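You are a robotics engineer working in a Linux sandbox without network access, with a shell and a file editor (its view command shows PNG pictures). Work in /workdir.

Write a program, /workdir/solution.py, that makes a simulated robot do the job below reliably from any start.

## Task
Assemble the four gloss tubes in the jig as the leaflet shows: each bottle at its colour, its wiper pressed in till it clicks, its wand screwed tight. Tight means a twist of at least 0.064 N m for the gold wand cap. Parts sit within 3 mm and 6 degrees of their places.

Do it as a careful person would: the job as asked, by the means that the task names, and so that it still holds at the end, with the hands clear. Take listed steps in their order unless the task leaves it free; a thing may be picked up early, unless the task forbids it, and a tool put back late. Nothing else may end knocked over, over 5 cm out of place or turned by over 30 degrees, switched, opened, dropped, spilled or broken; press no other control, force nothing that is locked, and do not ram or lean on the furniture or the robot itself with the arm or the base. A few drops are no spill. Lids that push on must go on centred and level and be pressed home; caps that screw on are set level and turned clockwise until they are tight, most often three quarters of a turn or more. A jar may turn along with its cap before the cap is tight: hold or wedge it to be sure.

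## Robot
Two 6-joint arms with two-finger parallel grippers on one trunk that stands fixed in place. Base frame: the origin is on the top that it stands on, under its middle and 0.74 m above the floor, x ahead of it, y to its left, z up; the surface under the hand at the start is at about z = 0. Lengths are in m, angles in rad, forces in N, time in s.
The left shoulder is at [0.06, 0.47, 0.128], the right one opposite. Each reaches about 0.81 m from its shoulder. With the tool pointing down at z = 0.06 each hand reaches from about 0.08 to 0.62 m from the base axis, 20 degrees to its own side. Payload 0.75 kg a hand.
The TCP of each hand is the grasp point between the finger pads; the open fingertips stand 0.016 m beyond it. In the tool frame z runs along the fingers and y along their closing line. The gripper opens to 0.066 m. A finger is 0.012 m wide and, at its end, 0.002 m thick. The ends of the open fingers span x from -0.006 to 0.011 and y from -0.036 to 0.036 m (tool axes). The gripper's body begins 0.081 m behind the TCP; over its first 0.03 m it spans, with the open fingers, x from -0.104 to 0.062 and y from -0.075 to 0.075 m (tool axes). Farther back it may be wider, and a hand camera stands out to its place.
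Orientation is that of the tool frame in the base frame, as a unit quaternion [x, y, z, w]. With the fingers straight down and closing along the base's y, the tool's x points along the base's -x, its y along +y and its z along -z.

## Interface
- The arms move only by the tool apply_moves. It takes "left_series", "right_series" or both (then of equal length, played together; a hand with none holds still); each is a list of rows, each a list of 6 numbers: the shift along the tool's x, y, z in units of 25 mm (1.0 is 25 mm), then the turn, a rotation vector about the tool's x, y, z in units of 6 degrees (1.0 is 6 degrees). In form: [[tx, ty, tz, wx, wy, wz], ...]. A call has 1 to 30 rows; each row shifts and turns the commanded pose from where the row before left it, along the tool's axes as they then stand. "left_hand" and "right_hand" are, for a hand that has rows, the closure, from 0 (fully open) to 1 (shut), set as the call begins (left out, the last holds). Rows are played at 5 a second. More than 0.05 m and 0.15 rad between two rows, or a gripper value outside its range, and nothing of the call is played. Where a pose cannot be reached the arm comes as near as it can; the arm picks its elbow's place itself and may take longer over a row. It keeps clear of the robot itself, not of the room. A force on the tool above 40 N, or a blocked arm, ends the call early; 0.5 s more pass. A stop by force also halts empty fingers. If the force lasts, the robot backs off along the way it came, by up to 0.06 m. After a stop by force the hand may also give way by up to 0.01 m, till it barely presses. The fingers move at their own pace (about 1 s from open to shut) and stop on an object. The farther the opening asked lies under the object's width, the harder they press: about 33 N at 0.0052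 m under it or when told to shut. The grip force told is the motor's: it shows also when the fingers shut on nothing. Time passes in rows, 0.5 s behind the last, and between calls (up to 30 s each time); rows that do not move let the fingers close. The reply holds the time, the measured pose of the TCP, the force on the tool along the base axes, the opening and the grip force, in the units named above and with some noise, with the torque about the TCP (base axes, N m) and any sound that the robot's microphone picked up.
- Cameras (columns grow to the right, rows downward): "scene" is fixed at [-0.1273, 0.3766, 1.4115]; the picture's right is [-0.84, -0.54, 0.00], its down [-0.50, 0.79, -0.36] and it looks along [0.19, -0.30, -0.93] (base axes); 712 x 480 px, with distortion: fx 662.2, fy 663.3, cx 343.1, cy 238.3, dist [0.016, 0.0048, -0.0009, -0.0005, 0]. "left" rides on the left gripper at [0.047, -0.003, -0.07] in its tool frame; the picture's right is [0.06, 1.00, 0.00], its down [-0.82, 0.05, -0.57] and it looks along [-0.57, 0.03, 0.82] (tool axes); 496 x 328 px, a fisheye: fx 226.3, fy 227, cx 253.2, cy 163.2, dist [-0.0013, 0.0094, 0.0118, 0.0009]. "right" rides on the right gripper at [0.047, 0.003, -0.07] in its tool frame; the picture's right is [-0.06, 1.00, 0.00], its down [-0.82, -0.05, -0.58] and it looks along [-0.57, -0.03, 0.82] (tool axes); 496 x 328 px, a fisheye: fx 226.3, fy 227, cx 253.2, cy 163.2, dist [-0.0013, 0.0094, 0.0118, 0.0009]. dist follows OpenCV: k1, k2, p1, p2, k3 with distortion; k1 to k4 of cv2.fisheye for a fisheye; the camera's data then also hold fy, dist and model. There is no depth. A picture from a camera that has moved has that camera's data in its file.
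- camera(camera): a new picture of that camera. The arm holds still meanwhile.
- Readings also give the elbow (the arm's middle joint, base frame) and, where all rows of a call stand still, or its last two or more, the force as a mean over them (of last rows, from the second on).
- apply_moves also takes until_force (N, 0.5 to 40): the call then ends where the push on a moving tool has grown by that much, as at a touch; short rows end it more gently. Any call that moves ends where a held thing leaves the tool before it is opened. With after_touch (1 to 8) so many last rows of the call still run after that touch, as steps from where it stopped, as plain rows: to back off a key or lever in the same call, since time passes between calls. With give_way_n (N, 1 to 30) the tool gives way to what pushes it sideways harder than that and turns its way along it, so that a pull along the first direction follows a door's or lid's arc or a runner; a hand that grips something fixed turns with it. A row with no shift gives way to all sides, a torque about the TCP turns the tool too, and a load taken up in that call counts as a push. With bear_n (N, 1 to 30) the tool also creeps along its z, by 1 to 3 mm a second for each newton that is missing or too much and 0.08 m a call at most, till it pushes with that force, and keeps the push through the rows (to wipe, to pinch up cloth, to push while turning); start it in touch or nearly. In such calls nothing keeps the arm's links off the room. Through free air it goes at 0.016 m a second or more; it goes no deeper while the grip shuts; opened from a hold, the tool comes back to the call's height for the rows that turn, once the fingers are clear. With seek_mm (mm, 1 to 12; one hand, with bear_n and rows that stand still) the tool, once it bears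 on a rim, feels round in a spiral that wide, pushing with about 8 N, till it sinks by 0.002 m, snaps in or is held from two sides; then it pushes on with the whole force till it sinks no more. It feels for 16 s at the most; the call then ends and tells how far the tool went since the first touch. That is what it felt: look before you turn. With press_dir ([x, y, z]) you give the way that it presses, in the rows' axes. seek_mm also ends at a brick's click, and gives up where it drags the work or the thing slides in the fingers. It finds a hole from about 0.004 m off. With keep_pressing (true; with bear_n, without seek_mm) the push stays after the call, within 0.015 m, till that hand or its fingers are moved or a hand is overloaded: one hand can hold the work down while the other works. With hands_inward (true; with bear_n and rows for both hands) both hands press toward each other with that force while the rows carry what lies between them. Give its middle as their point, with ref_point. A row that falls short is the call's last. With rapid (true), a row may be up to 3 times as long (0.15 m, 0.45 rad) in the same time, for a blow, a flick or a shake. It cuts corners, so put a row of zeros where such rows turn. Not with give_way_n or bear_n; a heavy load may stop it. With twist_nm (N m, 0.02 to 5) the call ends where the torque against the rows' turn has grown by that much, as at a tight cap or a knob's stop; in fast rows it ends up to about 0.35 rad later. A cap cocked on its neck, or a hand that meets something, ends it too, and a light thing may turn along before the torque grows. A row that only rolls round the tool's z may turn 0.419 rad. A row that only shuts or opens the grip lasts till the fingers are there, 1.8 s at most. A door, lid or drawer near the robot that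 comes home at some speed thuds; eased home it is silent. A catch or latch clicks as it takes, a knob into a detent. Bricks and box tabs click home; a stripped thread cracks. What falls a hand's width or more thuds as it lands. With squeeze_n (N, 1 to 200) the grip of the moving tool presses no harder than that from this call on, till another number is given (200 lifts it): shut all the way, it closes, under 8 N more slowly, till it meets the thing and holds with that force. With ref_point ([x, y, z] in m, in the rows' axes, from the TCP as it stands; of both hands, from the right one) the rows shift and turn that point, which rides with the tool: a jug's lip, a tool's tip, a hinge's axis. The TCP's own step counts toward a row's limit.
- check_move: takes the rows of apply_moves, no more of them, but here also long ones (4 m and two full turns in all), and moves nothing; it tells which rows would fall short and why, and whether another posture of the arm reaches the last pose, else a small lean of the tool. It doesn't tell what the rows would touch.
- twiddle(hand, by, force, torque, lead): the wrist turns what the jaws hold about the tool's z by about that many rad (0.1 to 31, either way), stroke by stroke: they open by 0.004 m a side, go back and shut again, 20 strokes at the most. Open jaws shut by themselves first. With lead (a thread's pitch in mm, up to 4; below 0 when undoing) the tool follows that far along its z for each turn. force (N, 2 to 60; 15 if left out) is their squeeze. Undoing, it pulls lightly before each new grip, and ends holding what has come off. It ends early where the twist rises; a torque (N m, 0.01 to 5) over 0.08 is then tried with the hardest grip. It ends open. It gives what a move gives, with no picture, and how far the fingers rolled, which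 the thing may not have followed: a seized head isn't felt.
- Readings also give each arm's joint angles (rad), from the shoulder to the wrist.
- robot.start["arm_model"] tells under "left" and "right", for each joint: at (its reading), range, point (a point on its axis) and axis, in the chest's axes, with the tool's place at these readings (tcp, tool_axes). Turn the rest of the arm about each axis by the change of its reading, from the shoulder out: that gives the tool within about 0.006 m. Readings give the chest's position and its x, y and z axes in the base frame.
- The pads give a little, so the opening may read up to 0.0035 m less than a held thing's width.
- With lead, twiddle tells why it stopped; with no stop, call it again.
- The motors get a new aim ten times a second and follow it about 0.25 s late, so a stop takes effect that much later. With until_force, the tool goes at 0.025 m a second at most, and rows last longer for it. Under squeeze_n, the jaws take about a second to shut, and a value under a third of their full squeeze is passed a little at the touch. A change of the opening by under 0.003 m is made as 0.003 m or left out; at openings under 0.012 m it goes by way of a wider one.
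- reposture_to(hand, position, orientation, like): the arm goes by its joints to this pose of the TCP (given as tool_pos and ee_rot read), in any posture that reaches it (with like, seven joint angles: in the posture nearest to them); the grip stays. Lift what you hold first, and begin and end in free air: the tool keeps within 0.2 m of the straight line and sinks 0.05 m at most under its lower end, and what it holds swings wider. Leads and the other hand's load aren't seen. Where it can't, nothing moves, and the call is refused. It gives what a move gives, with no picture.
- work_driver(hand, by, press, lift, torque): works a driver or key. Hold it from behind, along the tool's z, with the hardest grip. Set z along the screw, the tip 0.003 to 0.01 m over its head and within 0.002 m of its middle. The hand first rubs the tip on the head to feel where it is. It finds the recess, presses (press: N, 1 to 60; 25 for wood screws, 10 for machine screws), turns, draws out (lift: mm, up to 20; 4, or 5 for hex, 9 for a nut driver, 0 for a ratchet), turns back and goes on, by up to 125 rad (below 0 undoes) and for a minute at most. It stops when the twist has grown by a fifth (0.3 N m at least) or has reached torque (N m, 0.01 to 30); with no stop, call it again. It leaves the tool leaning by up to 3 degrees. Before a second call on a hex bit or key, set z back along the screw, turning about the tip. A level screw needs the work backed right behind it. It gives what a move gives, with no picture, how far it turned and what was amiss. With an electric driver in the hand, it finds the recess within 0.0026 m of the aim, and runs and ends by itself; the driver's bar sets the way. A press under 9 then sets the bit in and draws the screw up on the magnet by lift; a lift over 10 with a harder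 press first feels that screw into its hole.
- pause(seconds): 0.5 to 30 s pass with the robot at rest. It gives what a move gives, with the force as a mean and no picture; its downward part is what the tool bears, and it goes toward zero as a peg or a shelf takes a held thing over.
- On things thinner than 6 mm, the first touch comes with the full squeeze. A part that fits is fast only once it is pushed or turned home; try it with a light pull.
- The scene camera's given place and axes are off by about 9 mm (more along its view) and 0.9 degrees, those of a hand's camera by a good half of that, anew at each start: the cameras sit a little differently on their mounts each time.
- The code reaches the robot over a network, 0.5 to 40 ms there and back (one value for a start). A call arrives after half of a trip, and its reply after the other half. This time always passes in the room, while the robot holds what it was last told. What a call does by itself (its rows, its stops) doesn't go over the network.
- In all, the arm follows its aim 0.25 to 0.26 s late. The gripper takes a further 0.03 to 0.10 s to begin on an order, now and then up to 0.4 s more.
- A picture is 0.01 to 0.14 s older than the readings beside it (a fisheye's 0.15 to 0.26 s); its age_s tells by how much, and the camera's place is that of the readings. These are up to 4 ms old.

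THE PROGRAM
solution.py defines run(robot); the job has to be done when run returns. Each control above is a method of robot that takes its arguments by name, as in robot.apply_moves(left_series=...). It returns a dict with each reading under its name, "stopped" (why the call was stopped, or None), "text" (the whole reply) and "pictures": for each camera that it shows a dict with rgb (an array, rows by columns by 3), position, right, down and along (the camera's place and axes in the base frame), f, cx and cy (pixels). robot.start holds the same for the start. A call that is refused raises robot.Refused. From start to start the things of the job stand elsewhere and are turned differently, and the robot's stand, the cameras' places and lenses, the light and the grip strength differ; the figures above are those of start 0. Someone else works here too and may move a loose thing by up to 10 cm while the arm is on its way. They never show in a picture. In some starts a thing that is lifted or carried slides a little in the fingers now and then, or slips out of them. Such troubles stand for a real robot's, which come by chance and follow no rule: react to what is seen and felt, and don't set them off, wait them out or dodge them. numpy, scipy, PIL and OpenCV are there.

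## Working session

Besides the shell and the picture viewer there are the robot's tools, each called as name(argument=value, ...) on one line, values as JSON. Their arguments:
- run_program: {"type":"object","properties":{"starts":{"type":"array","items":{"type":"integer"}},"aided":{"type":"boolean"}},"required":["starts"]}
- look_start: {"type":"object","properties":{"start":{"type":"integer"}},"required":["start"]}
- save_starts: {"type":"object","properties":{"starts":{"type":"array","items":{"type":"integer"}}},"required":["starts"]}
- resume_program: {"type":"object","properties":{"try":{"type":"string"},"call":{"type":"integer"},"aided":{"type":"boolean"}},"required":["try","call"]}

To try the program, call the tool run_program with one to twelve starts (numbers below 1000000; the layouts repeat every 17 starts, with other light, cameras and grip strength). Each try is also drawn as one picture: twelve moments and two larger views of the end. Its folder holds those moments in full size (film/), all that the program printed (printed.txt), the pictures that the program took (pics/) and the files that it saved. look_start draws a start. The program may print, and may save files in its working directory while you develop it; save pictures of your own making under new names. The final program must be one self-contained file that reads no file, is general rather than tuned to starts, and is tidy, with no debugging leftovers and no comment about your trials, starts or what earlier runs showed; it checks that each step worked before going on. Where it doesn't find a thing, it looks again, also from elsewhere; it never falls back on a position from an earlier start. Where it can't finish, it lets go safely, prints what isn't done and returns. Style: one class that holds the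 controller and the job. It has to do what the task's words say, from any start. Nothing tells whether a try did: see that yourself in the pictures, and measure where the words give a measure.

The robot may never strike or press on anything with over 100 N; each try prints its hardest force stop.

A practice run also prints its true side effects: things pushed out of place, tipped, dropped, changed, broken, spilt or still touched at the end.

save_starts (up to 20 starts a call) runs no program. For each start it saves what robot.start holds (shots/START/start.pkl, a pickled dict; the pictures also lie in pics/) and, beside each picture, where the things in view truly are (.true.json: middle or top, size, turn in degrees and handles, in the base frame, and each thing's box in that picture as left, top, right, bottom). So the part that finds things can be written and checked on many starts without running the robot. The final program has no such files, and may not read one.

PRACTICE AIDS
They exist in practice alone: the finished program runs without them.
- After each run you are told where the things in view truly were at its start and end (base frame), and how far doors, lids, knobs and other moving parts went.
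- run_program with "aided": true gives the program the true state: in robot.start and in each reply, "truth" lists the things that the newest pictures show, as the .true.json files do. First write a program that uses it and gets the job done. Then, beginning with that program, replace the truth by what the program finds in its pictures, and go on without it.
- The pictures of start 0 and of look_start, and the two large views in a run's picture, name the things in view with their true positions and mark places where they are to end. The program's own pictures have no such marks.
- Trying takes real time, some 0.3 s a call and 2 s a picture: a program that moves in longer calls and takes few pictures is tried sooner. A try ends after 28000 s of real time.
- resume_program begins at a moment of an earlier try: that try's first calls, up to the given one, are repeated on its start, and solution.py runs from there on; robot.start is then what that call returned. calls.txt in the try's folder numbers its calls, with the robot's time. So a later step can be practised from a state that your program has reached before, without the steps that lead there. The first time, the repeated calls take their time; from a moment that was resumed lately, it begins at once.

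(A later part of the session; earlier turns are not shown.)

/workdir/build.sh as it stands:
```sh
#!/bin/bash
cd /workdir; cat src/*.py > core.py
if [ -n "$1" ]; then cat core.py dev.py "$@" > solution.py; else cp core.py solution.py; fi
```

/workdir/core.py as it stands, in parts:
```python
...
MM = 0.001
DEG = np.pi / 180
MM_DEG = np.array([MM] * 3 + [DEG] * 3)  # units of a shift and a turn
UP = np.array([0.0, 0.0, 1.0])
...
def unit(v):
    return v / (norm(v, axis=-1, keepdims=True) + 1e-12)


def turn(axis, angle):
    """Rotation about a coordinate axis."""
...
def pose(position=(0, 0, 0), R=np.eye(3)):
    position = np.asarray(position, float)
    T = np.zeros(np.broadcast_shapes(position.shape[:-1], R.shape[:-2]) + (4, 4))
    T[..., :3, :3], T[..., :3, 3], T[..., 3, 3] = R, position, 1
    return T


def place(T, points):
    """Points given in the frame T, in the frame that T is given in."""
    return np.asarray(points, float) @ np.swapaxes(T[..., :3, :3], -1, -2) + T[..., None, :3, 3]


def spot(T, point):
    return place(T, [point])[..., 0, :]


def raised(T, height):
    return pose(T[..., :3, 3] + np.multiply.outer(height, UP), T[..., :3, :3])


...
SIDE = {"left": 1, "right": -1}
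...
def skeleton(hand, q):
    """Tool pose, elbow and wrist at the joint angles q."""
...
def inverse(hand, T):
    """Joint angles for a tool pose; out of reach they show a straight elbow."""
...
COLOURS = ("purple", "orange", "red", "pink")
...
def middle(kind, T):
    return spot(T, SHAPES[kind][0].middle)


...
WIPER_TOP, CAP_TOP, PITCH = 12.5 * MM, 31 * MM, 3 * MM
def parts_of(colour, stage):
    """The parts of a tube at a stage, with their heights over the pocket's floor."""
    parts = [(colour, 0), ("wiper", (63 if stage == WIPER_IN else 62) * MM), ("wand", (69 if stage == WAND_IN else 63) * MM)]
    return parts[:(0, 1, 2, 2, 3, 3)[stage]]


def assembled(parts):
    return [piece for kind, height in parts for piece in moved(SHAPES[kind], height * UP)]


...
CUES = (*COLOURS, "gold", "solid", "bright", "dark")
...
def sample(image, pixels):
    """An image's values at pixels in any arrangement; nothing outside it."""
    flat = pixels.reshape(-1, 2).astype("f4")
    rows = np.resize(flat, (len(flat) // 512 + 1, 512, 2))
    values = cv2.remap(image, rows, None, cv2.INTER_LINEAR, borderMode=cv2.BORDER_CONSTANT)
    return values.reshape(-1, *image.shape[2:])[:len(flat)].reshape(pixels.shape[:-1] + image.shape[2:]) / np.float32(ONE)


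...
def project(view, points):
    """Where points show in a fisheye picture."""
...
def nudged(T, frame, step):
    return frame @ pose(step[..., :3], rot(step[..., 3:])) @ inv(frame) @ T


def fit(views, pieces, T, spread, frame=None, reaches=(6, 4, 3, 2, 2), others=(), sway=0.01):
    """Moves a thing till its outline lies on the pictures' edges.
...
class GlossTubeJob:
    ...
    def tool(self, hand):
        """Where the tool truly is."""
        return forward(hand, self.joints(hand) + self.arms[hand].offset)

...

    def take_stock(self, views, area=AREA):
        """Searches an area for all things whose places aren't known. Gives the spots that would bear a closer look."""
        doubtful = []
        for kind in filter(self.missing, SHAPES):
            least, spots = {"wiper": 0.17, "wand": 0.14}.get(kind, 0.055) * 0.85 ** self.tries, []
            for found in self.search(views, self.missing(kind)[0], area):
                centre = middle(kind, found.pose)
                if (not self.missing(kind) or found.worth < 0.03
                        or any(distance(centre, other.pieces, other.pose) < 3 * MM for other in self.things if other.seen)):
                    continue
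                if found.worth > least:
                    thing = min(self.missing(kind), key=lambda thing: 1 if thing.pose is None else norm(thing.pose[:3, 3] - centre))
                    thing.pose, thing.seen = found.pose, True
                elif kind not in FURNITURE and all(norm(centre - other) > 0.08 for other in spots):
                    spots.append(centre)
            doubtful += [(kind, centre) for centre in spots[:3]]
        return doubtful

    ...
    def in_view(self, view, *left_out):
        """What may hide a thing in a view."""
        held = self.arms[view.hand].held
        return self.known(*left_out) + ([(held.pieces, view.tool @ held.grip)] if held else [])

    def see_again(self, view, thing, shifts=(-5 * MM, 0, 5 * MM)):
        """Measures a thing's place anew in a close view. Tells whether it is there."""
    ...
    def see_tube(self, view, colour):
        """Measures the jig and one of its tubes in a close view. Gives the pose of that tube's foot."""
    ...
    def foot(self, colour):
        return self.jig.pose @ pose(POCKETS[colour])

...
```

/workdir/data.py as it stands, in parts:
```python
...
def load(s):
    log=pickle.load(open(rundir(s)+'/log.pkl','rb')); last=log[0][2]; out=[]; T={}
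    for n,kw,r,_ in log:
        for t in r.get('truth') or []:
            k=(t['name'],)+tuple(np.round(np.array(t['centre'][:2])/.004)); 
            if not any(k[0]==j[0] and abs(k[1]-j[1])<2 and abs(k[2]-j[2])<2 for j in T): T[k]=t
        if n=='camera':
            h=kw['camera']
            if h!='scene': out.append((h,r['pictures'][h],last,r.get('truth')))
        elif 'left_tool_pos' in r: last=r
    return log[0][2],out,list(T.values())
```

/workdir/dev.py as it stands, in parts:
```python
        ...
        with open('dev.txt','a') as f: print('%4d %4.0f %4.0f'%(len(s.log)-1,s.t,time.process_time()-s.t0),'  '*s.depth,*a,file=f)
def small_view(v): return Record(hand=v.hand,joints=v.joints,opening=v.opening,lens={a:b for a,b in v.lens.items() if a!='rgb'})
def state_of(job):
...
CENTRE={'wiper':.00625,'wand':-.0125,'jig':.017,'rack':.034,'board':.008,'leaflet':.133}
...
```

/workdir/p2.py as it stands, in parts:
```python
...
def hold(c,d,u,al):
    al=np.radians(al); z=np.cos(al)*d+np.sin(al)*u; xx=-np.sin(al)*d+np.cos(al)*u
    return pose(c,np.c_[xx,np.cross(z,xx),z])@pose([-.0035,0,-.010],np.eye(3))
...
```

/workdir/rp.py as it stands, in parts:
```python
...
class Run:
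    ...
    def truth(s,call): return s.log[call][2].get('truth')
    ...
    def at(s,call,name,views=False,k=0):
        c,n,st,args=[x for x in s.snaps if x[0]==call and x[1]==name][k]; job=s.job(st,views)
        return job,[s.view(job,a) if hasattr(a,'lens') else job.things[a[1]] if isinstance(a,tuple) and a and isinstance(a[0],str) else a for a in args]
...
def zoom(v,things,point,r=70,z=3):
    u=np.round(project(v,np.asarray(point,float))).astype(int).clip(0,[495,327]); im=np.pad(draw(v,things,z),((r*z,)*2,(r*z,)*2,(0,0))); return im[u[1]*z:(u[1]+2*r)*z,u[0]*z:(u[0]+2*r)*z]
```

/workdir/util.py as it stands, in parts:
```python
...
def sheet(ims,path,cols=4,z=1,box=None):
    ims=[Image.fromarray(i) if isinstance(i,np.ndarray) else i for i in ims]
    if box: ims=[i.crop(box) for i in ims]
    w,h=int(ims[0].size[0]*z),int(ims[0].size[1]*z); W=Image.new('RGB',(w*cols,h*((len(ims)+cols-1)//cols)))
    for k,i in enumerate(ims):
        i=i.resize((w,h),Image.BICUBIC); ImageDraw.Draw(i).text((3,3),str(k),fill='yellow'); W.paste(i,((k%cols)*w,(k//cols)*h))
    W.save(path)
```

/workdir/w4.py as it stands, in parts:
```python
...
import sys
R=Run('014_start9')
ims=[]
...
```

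```bash
cd /workdir && cat > w5.py <<'E'
from rp import *
ims=[]
for run,calls in (('014_start4',(247,279,312,350,353,370,678,696)),('014_start16',None)):
  R=Run(run)
  for c in calls or [c for c in R.calls('seated') if 200<c<480][:8]:
    job,a=R.at(c,'seated'); v,col,foot,stage=a
    T=raised(foot,parts_of(col,stage)[-1][1]); ring = place(T, 6.9 * MM * turn(Z, np.arange(24) * 15 * DEG)[:, :, 0] + WIPER_TOP * UP)
    print(c,col,stage,np.median(sample(v.cues[CUES.index(col)], project(v, ring))),end=' | ')
    ims.append(zoom(v,[(assembled(parts_of(col,stage)),foot)],spot(T,[0,0,.006]),40,4))
util.sheet(ims,'viz/w5.png',4,1)
R=Run('014_start9')
for i,e in enumerate(R.log):
    r=e[2]
    if r.get('stopped') and i<1100:
        q=inverse('left',pose(r['left_tool_pos'],Rotation.from_quat(r['left_ee_rot']).as_matrix())); T,el,wr=skeleton('left',q)
        print(i,r['stopped'][-60:-40],'tcp',T[:3,3]*1e3,'z',np.round(T[:3,2]*10),'x',np.round(T[:3,0]*10),'elbow',el*1e3,'wrist',wr*1e3,'q',q,r['left_ft_force'])
job,a=R.at(778,'take_stock'); print([(t.kind,t.pose[:3,3]*1e3,np.degrees(np.arctan2(t.pose[1,0],t.pose[0,0]))) for t in job.things[:4]]); print([(t['name'],t['centre'],t['size'],t['yaw']) for t in R.truth(94) if 'leaf' in t['name']])
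E
./build.sh; OMP_NUM_THREADS=1 python w5.py
```

```text
247 purple 2 0.015625 | 279 orange 2 0.234375 | 312 red 2 0.0 | 350 pink 2 0.171875 | 353 purple 2 0.015625 | 370 orange 2 0.5859375 | 678 red 2 0.0 | 696 pink 2 0.0 | 203 pink 1 0.65625 | 233 purple 2 0.015625 | 257 orange 2 0.078125 | 286 red 2 0.0 | 384 pink 2 0.0 | 388 purple 2 0.015625 | 402 orange 2 0.0625 | 418 red 2 0.0 | 780  after the stop); th tcp [457.6 423.1 218.8] z [ -3.  -1. -10.] x [-9. -2.  3.] elbow [218.2 458.8 389.6] wrist [516.8 437.7 409.3] q [0.1 0.3 1.2 0.1 1.9 0.3] [-1.1, 0.0, 5.0]
784  after the stop); th tcp [465.9 455.1 142.5] z [ -2.   2. -10.] x [-10.  -2.   2.] elbow [213.9 452.4 391.8] wrist [506.5 419.  335. ] q [ 0.1  0.3  1.4 -0.2  1.6  0.3] [-7.6, 0.7, 4.7]
785  after the stop); th tcp [462.1 460.9 148.7] z [ -2.   1. -10.] x [-10.  -1.   2.] elbow [216.6 459.5 390.6] wrist [511.8 439.7 341.3] q [ 0.1  0.3  1.4 -0.1  1.7  0.2] [-5.3, -1.2, 4.5]
798  after the stop); th tcp [448.7 463.3 135.4] z [-4.  1. -9.] x [-9. -2.  4.] elbow [240.  459.1 375.1] wrist [533.4 441.3 315.2] q [ 0.1  0.4  1.3 -0.1  1.8  0.2] [-6.1, -1.0, 5.0]
876  after the stop); th tcp [485.9 540.1 155.9] z [ -2.  -0. -10.] x [-7. -7.  1.] elbow [224.8 495.7 384.5] wrist [519.6 541.6 353. ] q [-0.2  0.4  1.3 -0.   1.6  0.7] [-2.0, -1.6, 4.3]
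933  after the stop); th tcp [449.3 464.7 139.1] z [-4.  1. -9.] x [-9. -2.  4.] elbow [237.9 460.3 376.7] wrist [532.1 444.2 320. ] q [ 0.1  0.4  1.3 -0.1  1.8  0.2] [-2.5, -1.5, 4.7]
943  after the stop); th tcp [469.3 560.9 177.7] z [-2. -3. -9.] x [-10.  -1.   2.] elbow [218.3 521.6 384.7] wrist [503.1 614.5 367.4] q [-0.3  0.4  1.3  0.2  1.8 -0.2] [-1.3, 1.2, 3.7]
947  after the stop); th tcp [470.5 462.8 157.6] z [ -2.   1. -10.] x [-10.  -1.   1.] elbow [206.7 459.5 396.3] wrist [502.8 438.2 353.4] q [ 0.1  0.3  1.4 -0.1  1.6  0.2] [-5.6, -0.1, 4.3]
998  after the stop); th tcp [498.6 523.5 192.2] z [ -2.  -0. -10.] x [-6.  8.  1.] elbow [249.9 492.3 366.9] wrist [547.2 527.1 386.2] q [-0.1  0.5  1.  -0.   1.9 -1. ] [4.0, 3.0, 5.9]
1002  after the stop); th tcp [464.4 554.5 152.5] z [ -2.   1. -10.] x [-9. -4.  2.] elbow [217.1 495.2 389.3] wrist [510.4 542.2 346.8] q [-0.2  0.3  1.4 -0.1  1.6  0.2] [-7.4, -1.3, 3.0]
1003  after the stop); th tcp [462.1 552.6 155.9] z [ -3.   0. -10.] x [-9. -4.  2.] elbow [218.9 496.2 388.1] wrist [512.4 544.6 349.3] q [-0.2  0.4  1.3 -0.1  1.7  0.2] [-1.7, -0.6, 4.0]
1007  after the stop); th tcp [467.5 442.5 144.9] z [ -2.   1. -10.] x [-10.  -1.   2.] elbow [212.1 452.8 392.9] wrist [505.6 419.6 339.9] q [ 0.1  0.3  1.4 -0.1  1.6  0.2] [-4.2, -0.8, 5.3]
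1035  after the stop); th tcp [498.  567.  137.6] z [-3.  1. -9.] x [-3.  9.  2.] elbow [266.3 502.7 351.5] wrist [561.5 549.6 326.4] q [-0.2  0.6  1.1 -0.1  1.8 -1.4] [-1.4, 0.6, 6.1]
1092  after the stop); th tcp [478.3 516.1 203.7] z [ -2.  -2. -10.] x [-6. -7.  3.] elbow [227.2 501.8 382.2] wrist [521.7 557.8 394.4] q [-0.2  0.4  1.1  0.2  1.9  0.7] [4.5, -0.8, 4.4]
1093  after the stop); th tcp [454.8 557.7 174.7] z [ -1.  -2. -10.] x [-9. -5.  2.] elbow [184.1 509.2 404.9] wrist [468.3 598.8 370. ] q [-0.3  0.2  1.4  0.2  1.6  0.2] [-5.0, -3.1, -2.3]
1094  after the stop); th tcp [466.4 545.6 164.4] z [ -2.   0. -10.] x [-9. -4.  2.] elbow [216.  493.2 390.1] wrist [511.2 537.2 359.1] q [-0.1  0.3  1.3 -0.1  1.7  0.3] [-7.0, -1.6, 4.7]
1095  after the stop); th tcp [465.1 536.  169.3] z [ -3.   0. -10.] x [-8. -5.  2.] elbow [219.7 493.  387.9] wrist [515.6 535.6 362.8] q [-0.1  0.4  1.3 -0.   1.7  0.4] [-5.9, -1.2, 4.6]
[('jig', array([170.9,  73.3,   0.5]), np.float64(-0.4513997016219605)), ('rack', array([ 177.2, -199.6,   -0.2]), np.float64(1.850014702655214)), ('board', array([190.9, 313.1,  -0. ]), np.float64(0.1792198662329599)), ('leaflet', array([420.7,  76.3,   0. ]), np.float64(3.5033914315773016))]
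[]
```

View /workdir/viz/w5.png

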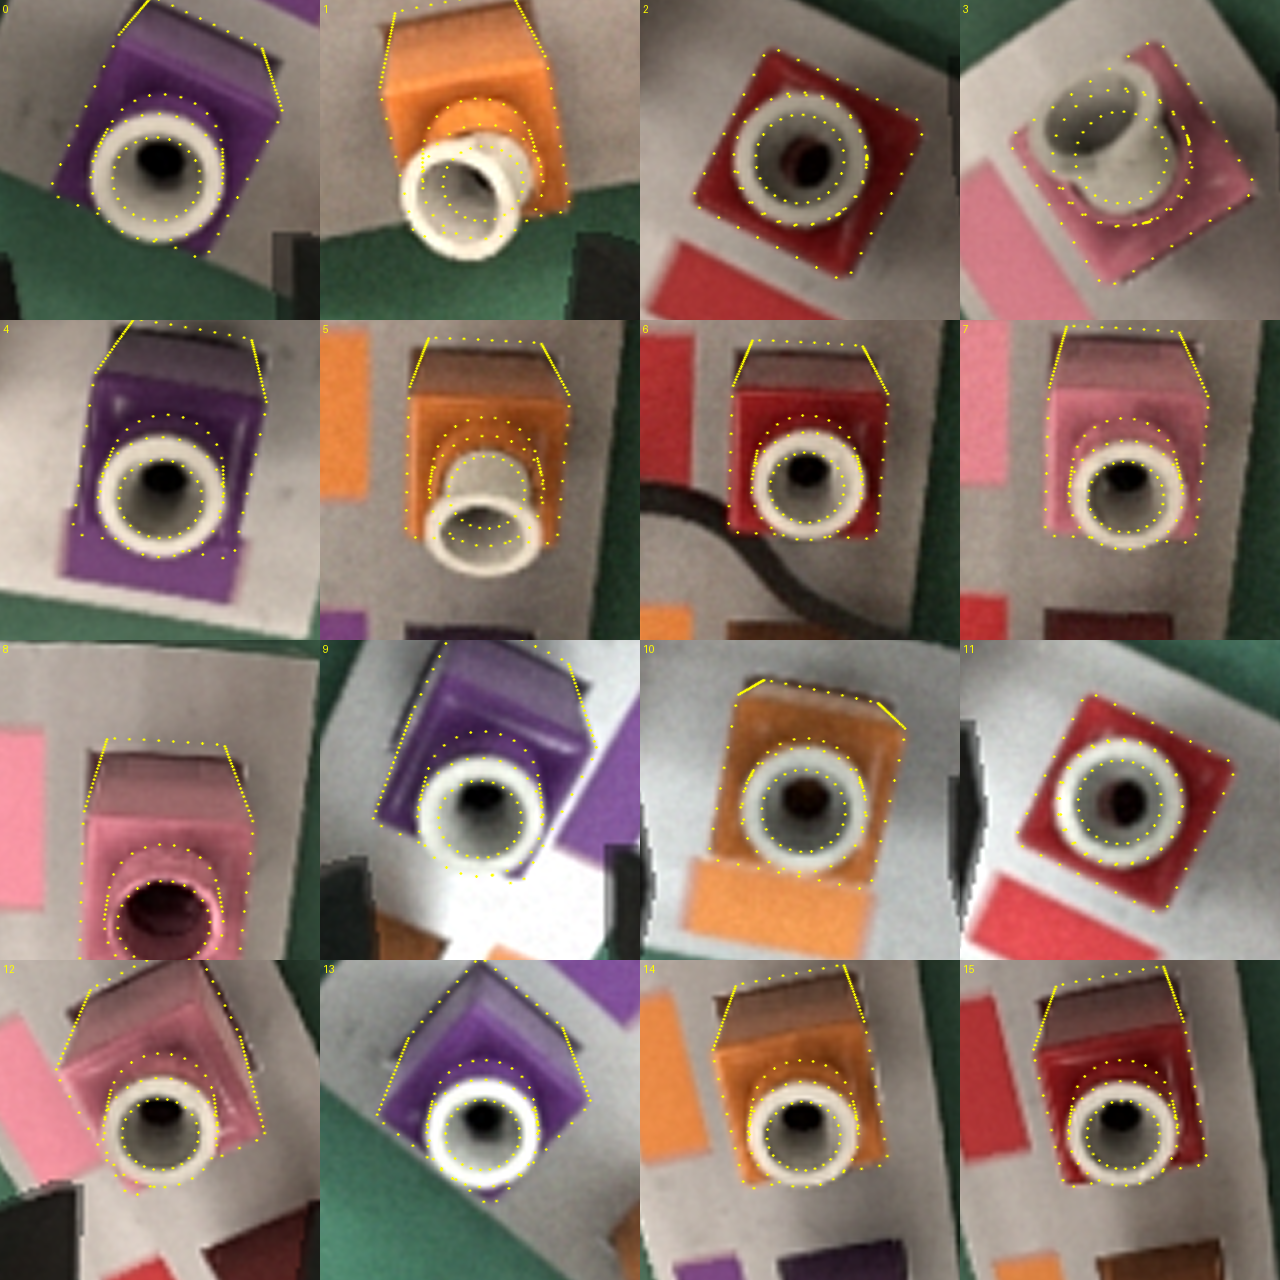

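```bash
cd /workdir && cat > w6.py <<'E'
from rp import *
import sys,os
from dev import CENTRE
def tr(R,call,kind,c):
    key={'wand':'wand cap','wiper':'wiper'}.get(kind,kind+' gloss'); return min([t for t in R.truth(call) if key in t['name']],key=lambda t:norm(t['centre']-c))
out=[]
for run in sorted(glob.glob('runs/01[34]_start*')):
    if not os.path.exists(run+'/log.pkl'): continue
    R=Run(run[5:]); S=R.snaps; print(run[5:])
    for i,s in enumerate(S):
        if s[1]!='see_in_hand' or S[i+1][1]!='see_tube' or S[i-1][1]!='see_again': continue
        job,(v,)=R.at(s[0],'see_in_hand'); held=job.arms[v.hand].held
        if held.kind!=sys.argv[1] and not (sys.argv[1]=='bottle' and held.kind in COLOURS): continue
        col=S[i+1][3][1]; foot=job.see_tube(v,col)
        try:
            ref=spot(foot,[0,0,.0365])-tr(R,s[0],col,foot[:3,3])['centre'] if job.stages[col] else None
            if ref is None: ref=spot(job.jig.pose,[0,0,.017])-[t for t in R.truth(s[0]) if 'jig' in t['name']][0]['centre']
            c=spot(v.tool@held.grip,[0,0,CENTRE.get(held.kind,.0365)]); true=np.array(tr(R,s[0],held.kind,c)['centre'])+ref
        except Exception as e: continue
        inpart=spot(inv(v.tool@held.grip),true)-[0,0,CENTRE.get(held.kind,.0365)]
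        c2=S[i-1][0]; c1=[x[0] for x in S[:i] if x[1]=='see_again' and x[0]<c2][-1]
        j2,a2=R.at(c2,'see_again'); j1,a1=R.at(c1,'see_again'); t=a2[1]; j2.see_again(a2[0],t,(-2.5*MM,0,2.5*MM))
        g=[k for k in range(c2,s[0]) if R.log[k][1].get(v.hand+'_hand')==1.0][0]; j2.reading=R.log[g][2]; tool=j2.tool(v.hand)
        zt=spot(tool@held.grip,inpart+[0,0,CENTRE.get(held.kind,.0365)])[2]-spot(t.pose,[0,0,CENTRE.get(held.kind,.0365)])[2]
        res=[]
        for views,sway in (([a2[0]],.01),([a1[0],a2[0]],.3)):
            fs=[fit(views,t.pieces,nudged(t.pose,np.eye(4),np.r_[dz*unit(middle(t.kind,t.pose)-a2[0].pose[:3,3]),0,0,0]),np.array([4,4,5,.5,.5,3])*MM_DEG,pose(middle(t.kind,t.pose)),(4,3,2,2),j2.in_view(a2[0],t),sway) for dz in (0,)]
            f=max(fs,key=lambda f:f.share); res+=[(middle(t.kind,f.pose)-middle(t.kind,t.pose))[2]*1e3,f.share]
        print('  %4d %s a%.0f true dz %.1f | one %.1f sh %.2f | two %.1f sh %.2f  w%.1f'%(s[0],v.hand[0],np.degrees(np.arccos(-held.hold.tool[2,2])),zt*1e3,*res,v.opening*1e3)); out.append([zt*1e3,res[0],res[2]])
o=np.array(out); o=o[np.abs(o[:,0])<12]; print(len(o),'none',o[:,0].mean(),o[:,0].std(),'one',(o[:,1]-o[:,0]).mean(),(o[:,1]-o[:,0]).std(),'two',(o[:,2]-o[:,0]).mean(),(o[:,2]-o[:,0]).std())
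E
sed -i 's/^def small_view/import numpy as np\ndef small_view/' dev.py; OMP_NUM_THREADS=1 timeout 550 python w6.py wiper
```

```text
013_start12
   251 r a0 true dz -0.4 | one -0.7 sh 0.77 | two -0.3 sh 0.89  w14.7
   274 r a0 true dz -0.3 | one -0.7 sh 0.63 | two 0.5 sh 0.73  w14.7
   302 r a15 true dz -0.3 | one -1.0 sh 0.65 | two -0.4 sh 0.85  w14.4
   337 r a30 true dz -0.4 | one -0.5 sh 0.51 | two -0.5 sh 0.80  w14.4
013_start13
   238 r a0 true dz -0.5 | one -0.4 sh 0.86 | two -0.2 sh 0.92  w14.1
   262 r a0 true dz -0.5 | one 0.5 sh 0.84 | two 0.8 sh 0.90  w14.1
   285 r a15 true dz -1.1 | one -0.2 sh 0.91 | two 0.3 sh 0.94  w14.6
   312 r a30 true dz -0.2 | one 0.1 sh 0.75 | two -0.1 sh 0.85  w14.6
013_start5
   237 r a0 true dz -1.3 | one -1.0 sh 0.72 | two -0.3 sh 0.86  w14.4
   265 r a0 true dz -0.3 | one -0.5 sh 0.68 | two 1.2 sh 0.70  w14.8
   298 r a15 true dz -0.7 | one -1.1 sh 0.64 | two 0.1 sh 0.85  w14.8
   356 r a15 true dz -0.8 | one -0.8 sh 0.74 | two -1.0 sh 0.86  w14.4
014_start1
   227 r a0 true dz 0.1 | one -0.7 sh 0.71 | two 0.1 sh 0.88  w14.0
   251 r a15 true dz 0.1 | one 0.0 sh 0.76 | two 1.5 sh 0.90  w14.0
   281 r a30 true dz 0.9 | one 0.7 sh 0.55 | two 0.8 sh 0.78  w14.6
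   313 r a30 true dz 0.2 | one 0.6 sh 0.57 | two 0.6 sh 0.77  w14.0
014_start10
   252 r a0 true dz -0.4 | one -1.0 sh 0.64 | two -0.7 sh 0.85  w14.9
   280 r a0 true dz -0.1 | one -1.1 sh 0.68 | two 0.4 sh 0.82  w14.7
   312 r a15 true dz -0.4 | one -0.6 sh 0.65 | two -0.3 sh 0.87  w14.3
   343 r a30 true dz -0.5 | one -0.5 sh 0.63 | two -0.4 sh 0.84  w14.7
014_start14
   232 r a0 true dz -0.2 | one -0.4 sh 0.76 | two 0.8 sh 0.74  w14.9
   264 r a0 true dz 0.3 | one -0.6 sh 0.75 | two 0.2 sh 0.88  w14.1
   294 r a15 true dz -0.4 | one -0.6 sh 0.61 | two 0.1 sh 0.85  w14.2
   326 r a30 true dz -0.7 | one -0.9 sh 0.53 | two 1.2 sh 0.80  w14.1
014_start16
   219 r a0 true dz -0.1 | one -0.2 sh 0.63 | two 0.2 sh 0.76  w14.6
   247 r a15 true dz -1.2 | one -0.4 sh 0.78 | two -0.3 sh 0.90  w14.6
   272 r a30 true dz -1.0 | one -0.5 sh 0.55 | two -0.2 sh 0.78  w14.4
   303 r a30 true dz -4.6 | one -0.6 sh 0.57 | two -0.0 sh 0.78  w13.9
   374 l a0 true dz -0.4 | one -1.1 sh 0.68 | two -0.9 sh 0.84  w13.9
014_start2
   243 r a0 true dz -0.8 | one -1.5 sh 0.78 | two -0.8 sh 0.92  w14.8
   275 r a15 true dz -0.4 | one -0.3 sh 0.92 | two -0.1 sh 0.95  w14.3
   300 r a30 true dz -0.5 | one -0.4 sh 0.81 | two -0.6 sh 0.85  w14.6
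   330 r a30 true dz -0.8 | one -0.5 sh 0.81 | two -0.6 sh 0.92  w14.1
014_start4
   229 r a0 true dz 0.0 | one 0.2 sh 0.51 | two 1.2 sh 0.76  w14.8
   268 l a0 true dz 2.1 | one 1.6 sh 0.65 | two 2.4 sh 0.83  w12.9
   295 r a30 true dz 0.6 | one 0.2 sh 0.56 | two 0.4 sh 0.76  w14.8
   334 r a30 true dz 0.5 | one 0.2 sh 0.55 | two 0.4 sh 0.74  w14.1
   519 r a50 true dz -9.8 | one 1.1 sh 0.37 | two 0.7 sh 0.29  w12.6
014_start6
   253 r a0 true dz -0.1 | one -0.2 sh 0.70 | two 0.6 sh 0.78  w14.9
   277 r a15 true dz 0.7 | one 0.7 sh 0.88 | two 1.0 sh 0.94  w14.3
   302 r a30 true dz 1.5 | one 0.5 sh 0.77 | two 1.6 sh 0.86  w14.5
   335 l a15 true dz -0.4 | one -1.4 sh 0.76 | two -0.4 sh 0.90  w14.5
014_start7
   228 r a0 true dz -0.2 | one -1.0 sh 0.81 | two 0.0 sh 0.90  w14.8
   272 r a0 true dz -0.5 | one -1.1 sh 0.71 | two -0.7 sh 0.89  w14.8
   313 r a30 true dz -0.2 | one -0.5 sh 0.81 | two 0.1 sh 0.88  w14.0
   341 r a15 true dz -0.9 | one -0.4 sh 0.87 | two -0.3 sh 0.93  w14.6
014_start8
   240 r a0 true dz -0.2 | one -0.8 sh 0.71 | two 0.1 sh 0.85  w14.3
   268 r a15 true dz -0.1 | one -0.6 sh 0.64 | two 0.4 sh 0.89  w14.0
   310 r a30 true dz 0.6 | one -0.3 sh 0.58 | two -0.1 sh 0.80  w14.5
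   341 r a50 true dz -1.0 | one -0.0 sh 0.55 | two -0.1 sh 0.62  w14.0
014_start9
   228 r a0 true dz 0.1 | one -0.9 sh 0.78 | two -0.3 sh 0.91  w14.6
   252 r a0 true dz -0.2 | one -1.2 sh 0.80 | two -0.9 sh 0.93  w13.8
   280 r a15 true dz 0.3 | one -0.6 sh 0.84 | two -0.4 sh 0.91  w14.6
   319 r a30 true dz -0.7 | one -1.0 sh 0.64 | two -0.8 sh 0.74  w13.8
54 none -0.47909516164136545 1.534921917120811 one 0.060036114464466515 1.6786891125751557 two 0.5946250800927092 1.5876173439304304
```

```bash
cd /workdir && cat > w7.py <<'E'
from rp import *
import os
for run,a,b in (('014_start4',258,266),('014_start16',293,301),('014_start4',288,293)):
    R=Run(run); print(run)
    for i in range(a,b):
        n,kw,r,_=R.log[i]
        if n=='camera': continue
        h='left' if run=='014_start4' and a==258 else 'right'
        print(i,n,{k:(v if 'series' not in k else len(v)) for k,v in kw.items()},r['t'],np.array(r[h+'_tool_pos'])*1e3,r[h+'_grip_width'],r[h+'_gripper_force'],r[h+'_ft_force'])
D=[]
for run in sorted(glob.glob('runs/01[34]_start*')):
    if not os.path.exists(run+'/log.pkl'): continue
    L=pickle.load(open(run+'/log.pkl','rb'))
    for i,(n,kw,r,_) in enumerate(L):
        for h in SIDE:
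            if kw.get(h+'_hand')==1.0 and kw.get('squeeze_n') in (15,200):
                d=(np.array(r[h+'_tool_pos'])-L[i-1][2][h+'_tool_pos'])*1e3
                if norm(d)>1.5: print(run[5:],i,h,kw['squeeze_n'],d,r[h+'_grip_width'],r[h+'_ft_force'])
E
OMP_NUM_THREADS=1 timeout 550 python w7.py; sed -n '/^ 25[89] /p;/^ 26[0-4] /p' runs/014_start4/dev.txt | cut -c1-150
```

```text
014_start4
259 apply_moves {'left_series': 1} 340.5 [154.3 -79.8  39. ] 0.0311 0.0 [0.4, 1.6, 1.2]
260 apply_moves {'left_series': 1} 341.2 [153.7 -79.6  37.9] 0.0311 0.0 [1.6, -8.0, -1.3]
261 apply_moves {'left_series': 1} 342.0 [153.7 -79.6  38.1] 0.0311 0.0 [1.3, -9.8, -1.0]
262 apply_moves {'left_series': 1} 342.9 [153.4 -80.1  42.3] 0.0311 0.0 [2.5, -11.4, -0.7]
263 apply_moves {'left_series': 2} 343.9 [153.2 -79.8  26.3] 0.0311 0.1 [0.1, -0.8, 2.4]
264 apply_moves {'left_series': 1, 'left_hand': 1.0, 'squeeze_n': 15} 345.8 [152.6 -79.   22.5] 0.0129 14.9 [-1.4, -1.8, 6.0]
265 apply_moves {'left_series': 5} 347.4 [150.8 -76.5 103.2] 0.0129 14.3 [0.4, -0.6, -3.0]
014_start16
293 apply_moves {'right_series': 1} 391.4 [ 122.3 -295.2   36.3] 0.0324 0.0 [0.0, -5.3, 1.5]
294 apply_moves {'right_series': 1} 392.2 [ 121.9 -294.3   36. ] 0.0324 0.0 [0.6, -3.8, 1.3]
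295 apply_moves {'right_series': 1} 392.9 [ 121.7 -294.6   36.4] 0.0324 0.1 [-0.1, -6.3, -0.3]
296 apply_moves {'right_series': 2} 393.9 [ 122.5 -296.2   21.7] 0.0324 0.1 [-0.1, 1.3, 3.7]
297 apply_moves {'right_series': 1} 394.6 [ 122.3 -296.7   20.9] 0.0324 0.0 [-0.6, -1.2, 3.0]
298 apply_moves {'right_series': 1} 395.3 [ 122.1 -295.5   20.3] 0.0324 0.1 [-0.3, 5.2, -2.6]
299 apply_moves {'right_series': 1, 'right_hand': 1.0, 'squeeze_n': 15} 396.9 [ 122.1 -295.2   20.7] 0.0139 14.3 [-1.1, 4.4, -0.3]
300 apply_moves {'right_series': 5} 398.4 [ 120.4 -295.4  103.3] 0.0139 14.7 [-0.7, 1.7, -4.2]
014_start4
288 apply_moves {'right_series': 1} 380.5 [ 155.7 -243.8   38.5] 0.0318 0.0 [0.1, 0.5, 3.3]
289 apply_moves {'right_series': 2} 381.4 [ 155.5 -242.2   24. ] 0.0318 0.1 [0.2, 1.1, 3.3]
290 apply_moves {'right_series': 1} 382.2 [ 156.3 -244.2   22.6] 0.0318 0.3 [-0.8, 3.0, 2.2]
291 apply_moves {'right_series': 1, 'right_hand': 1.0, 'squeeze_n': 15} 383.9 [ 156.2 -245.1   21.6] 0.0148 12.7 [1.0, 2.4, 3.3]
292 apply_moves {'right_series': 5} 385.5 [ 153.4 -244.4  103.3] 0.0148 13.3 [0.2, -0.2, -4.3]
013_start13 137 left 200 [-0.2  0.6 -1.4] 0.0232 [0.3, -2.8, 7.8]
013_start13 204 left 200 [ 0.7  0.6 -1.5] 0.0232 [-0.4, -0.1, 5.3]
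013_start13 234 right 15 [ 0.  -1.2 -1.7] 0.0141 [0.3, -1.2, 5.2]
013_start13 424 right 200 [-0.6  4.6 -2.2] 0.0209 [-1.8, 5.1, 16.1]
013_start5 170 left 200 [-0.9 -0.2 -1.4] 0.0234 [0.4, -0.1, 3.8]
013_start5 198 left 200 [-1.2  0.4 -1.9] 0.0234 [1.3, -1.1, 7.1]
014_start1 223 right 15 [-0.3 -0.7 -3.6] 0.014 [1.6, 2.6, 7.4]
014_start1 247 right 15 [-1.2 -0.2 -1.2] 0.014 [-0.9, 0.6, 1.6]
014_start1 507 right 200 [-0.8 -0.1 -1.4] 0.0208 [0.3, 0.2, 3.4]
014_start10 212 left 200 [ 0.   0.4 -1.5] 0.0232 [1.7, -2.0, 8.9]
014_start10 431 right 200 [-0.8 -0.5 -2.2] 0.0208 [-5.5, -1.5, 2.2]
014_start10 496 right 200 [ 1.3 -2.1 -2.1] 0.0203 [5.2, 1.7, 9.0]
014_start10 528 right 200 [ 2.4 -0.1  1.1] 0.0042 [-0.3, 2.5, 8.0]
014_start10 548 right 200 [-0.4  0.4  1.4] 0.0208 [3.2, 4.6, 0.4]
014_start14 322 right 15 [ 0.1 -0.8 -1.7] 0.0141 [1.4, -0.8, 3.7]
014_start16 215 right 15 [-0.4 -0.2 -1.8] 0.0146 [0.8, 1.5, 7.1]
014_start16 268 right 15 [ 0.9 -0.5 -1.4] 0.0144 [-1.0, 0.7, 3.9]
014_start16 485 right 200 [ 0.3 -1.1 -1.8] 0.0209 [-0.8, -3.3, 1.7]
014_start16 523 right 200 [-1.5 -0.4 -0.8] 0.0204 [-5.7, -1.8, 12.9]
014_start16 558 right 200 [ 0.6 -0.1  1.6] 0.0041 [2.5, 6.0, -0.2]
014_start2 212 left 200 [-0.7 -0.1 -1.5] 0.0232 [2.8, -1.4, 8.2]
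014_start2 239 right 15 [-1.  -0.7 -1.6] 0.0148 [-0.6, -2.5, 2.0]
014_start2 296 right 15 [-0.1 -0.7 -1.7] 0.0146 [0.0, 0.4, 2.8]
014_start2 326 right 15 [ 0.4 -0.8 -1.3] 0.0141 [-2.9, 1.4, 3.6]
014_start2 437 right 200 [-0.7  0.3 -1.3] 0.0207 [-0.8, 0.3, 4.1]
014_start2 526 left 200 [-0.5  0.2 -1.4] 0.0209 [-3.4, 2.1, 4.3]
014_start4 193 left 200 [-1.2 -1.1  0.6] 0.0233 [2.5, -3.3, 0.4]
014_start4 264 left 15 [-0.6  0.8 -3.8] 0.0129 [-1.4, -1.8, 6.0]
014_start4 663 right 15 [0.9 1.7 0.3] 0.0115 [1.8, 1.0, 1.1]
014_start4 833 right 200 [-1.7  1.1 -2. ] 0.0207 [-6.4, -5.3, 15.2]
014_start6 249 right 15 [-1.2 -0.7 -0.8] 0.0149 [-1.0, -2.9, 1.8]
014_start6 273 right 15 [-1.1  0.4 -1.2] 0.0143 [0.3, -0.5, 5.6]
014_start6 447 right 200 [ 5.9 -4.1 -1.9] 0.0208 [6.1, 7.3, 10.0]
014_start7 163 left 200 [-0.4  0.1 -1.9] 0.0234 [0.0, -0.1, 4.8]
014_start7 192 left 200 [ 0.4  1.3 -2.6] 0.0234 [1.3, -1.0, 7.2]
014_start7 268 right 15 [-0.4 -0.7 -1.6] 0.0148 [-1.9, -1.9, 5.4]
014_start7 309 right 15 [-0.9 -0.1 -1.2] 0.014 [3.1, 0.6, 4.2]
014_start7 498 right 200 [-0.6 -0.1 -1.9] 0.0208 [3.4, 2.6, 6.3]
014_start8 103 left 200 [-0.1  0.8 -1.4] 0.0232 [0.4, -0.4, 5.3]
014_start8 200 left 200 [ 0.1  0.2 -1.8] 0.0232 [-2.1, 0.8, 3.3]
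014_start8 495 right 200 [-0.7 -0.6 -2.3] 0.0048 [-1.8, -1.7, 5.1]
014_start8 519 right 200 [-1.2 -2.  -1.2] 0.0212 [-3.3, -3.8, 12.5]
014_start8 555 left 200 [-0.6  0.2 -1.8] 0.0209 [2.1, -4.8, 8.6]
014_start9 195 left 200 [-0.5  0.1 -1.6] 0.0232 [0.0, 0.1, 6.3]
014_start9 412 left 200 [-0.2 -0.6 -1.4] 0.0208 [-2.1, 4.3, 8.3]
014_start9 534 left 200 [ 2.8  0.  -0.9] 0.0208 [-2.0, 4.4, 6.3]
014_start9 620 left 200 [ 2.8  0.5 -0.7] 0.0208 [0.0, -1.2, 9.5]
 258  339  105        see_again wiper True err [ 2.1 -0.5  0.5] tilt 0/0 sh 0.60/60 last 0.57/60 n9
 262  343  105        settle [ 0.2  0.1 -0.6  0.3  0.2  0.1] 
 263  344  106        push True [ 0.5 -0.3  0.3] F [ 0.1 -0.8  2.4]
 263  344  106        settle [ 0.5 -0.3  0.3  0.3 -0.   0. ] 
 264  346  106        fingers 0 -> 12.9 
```

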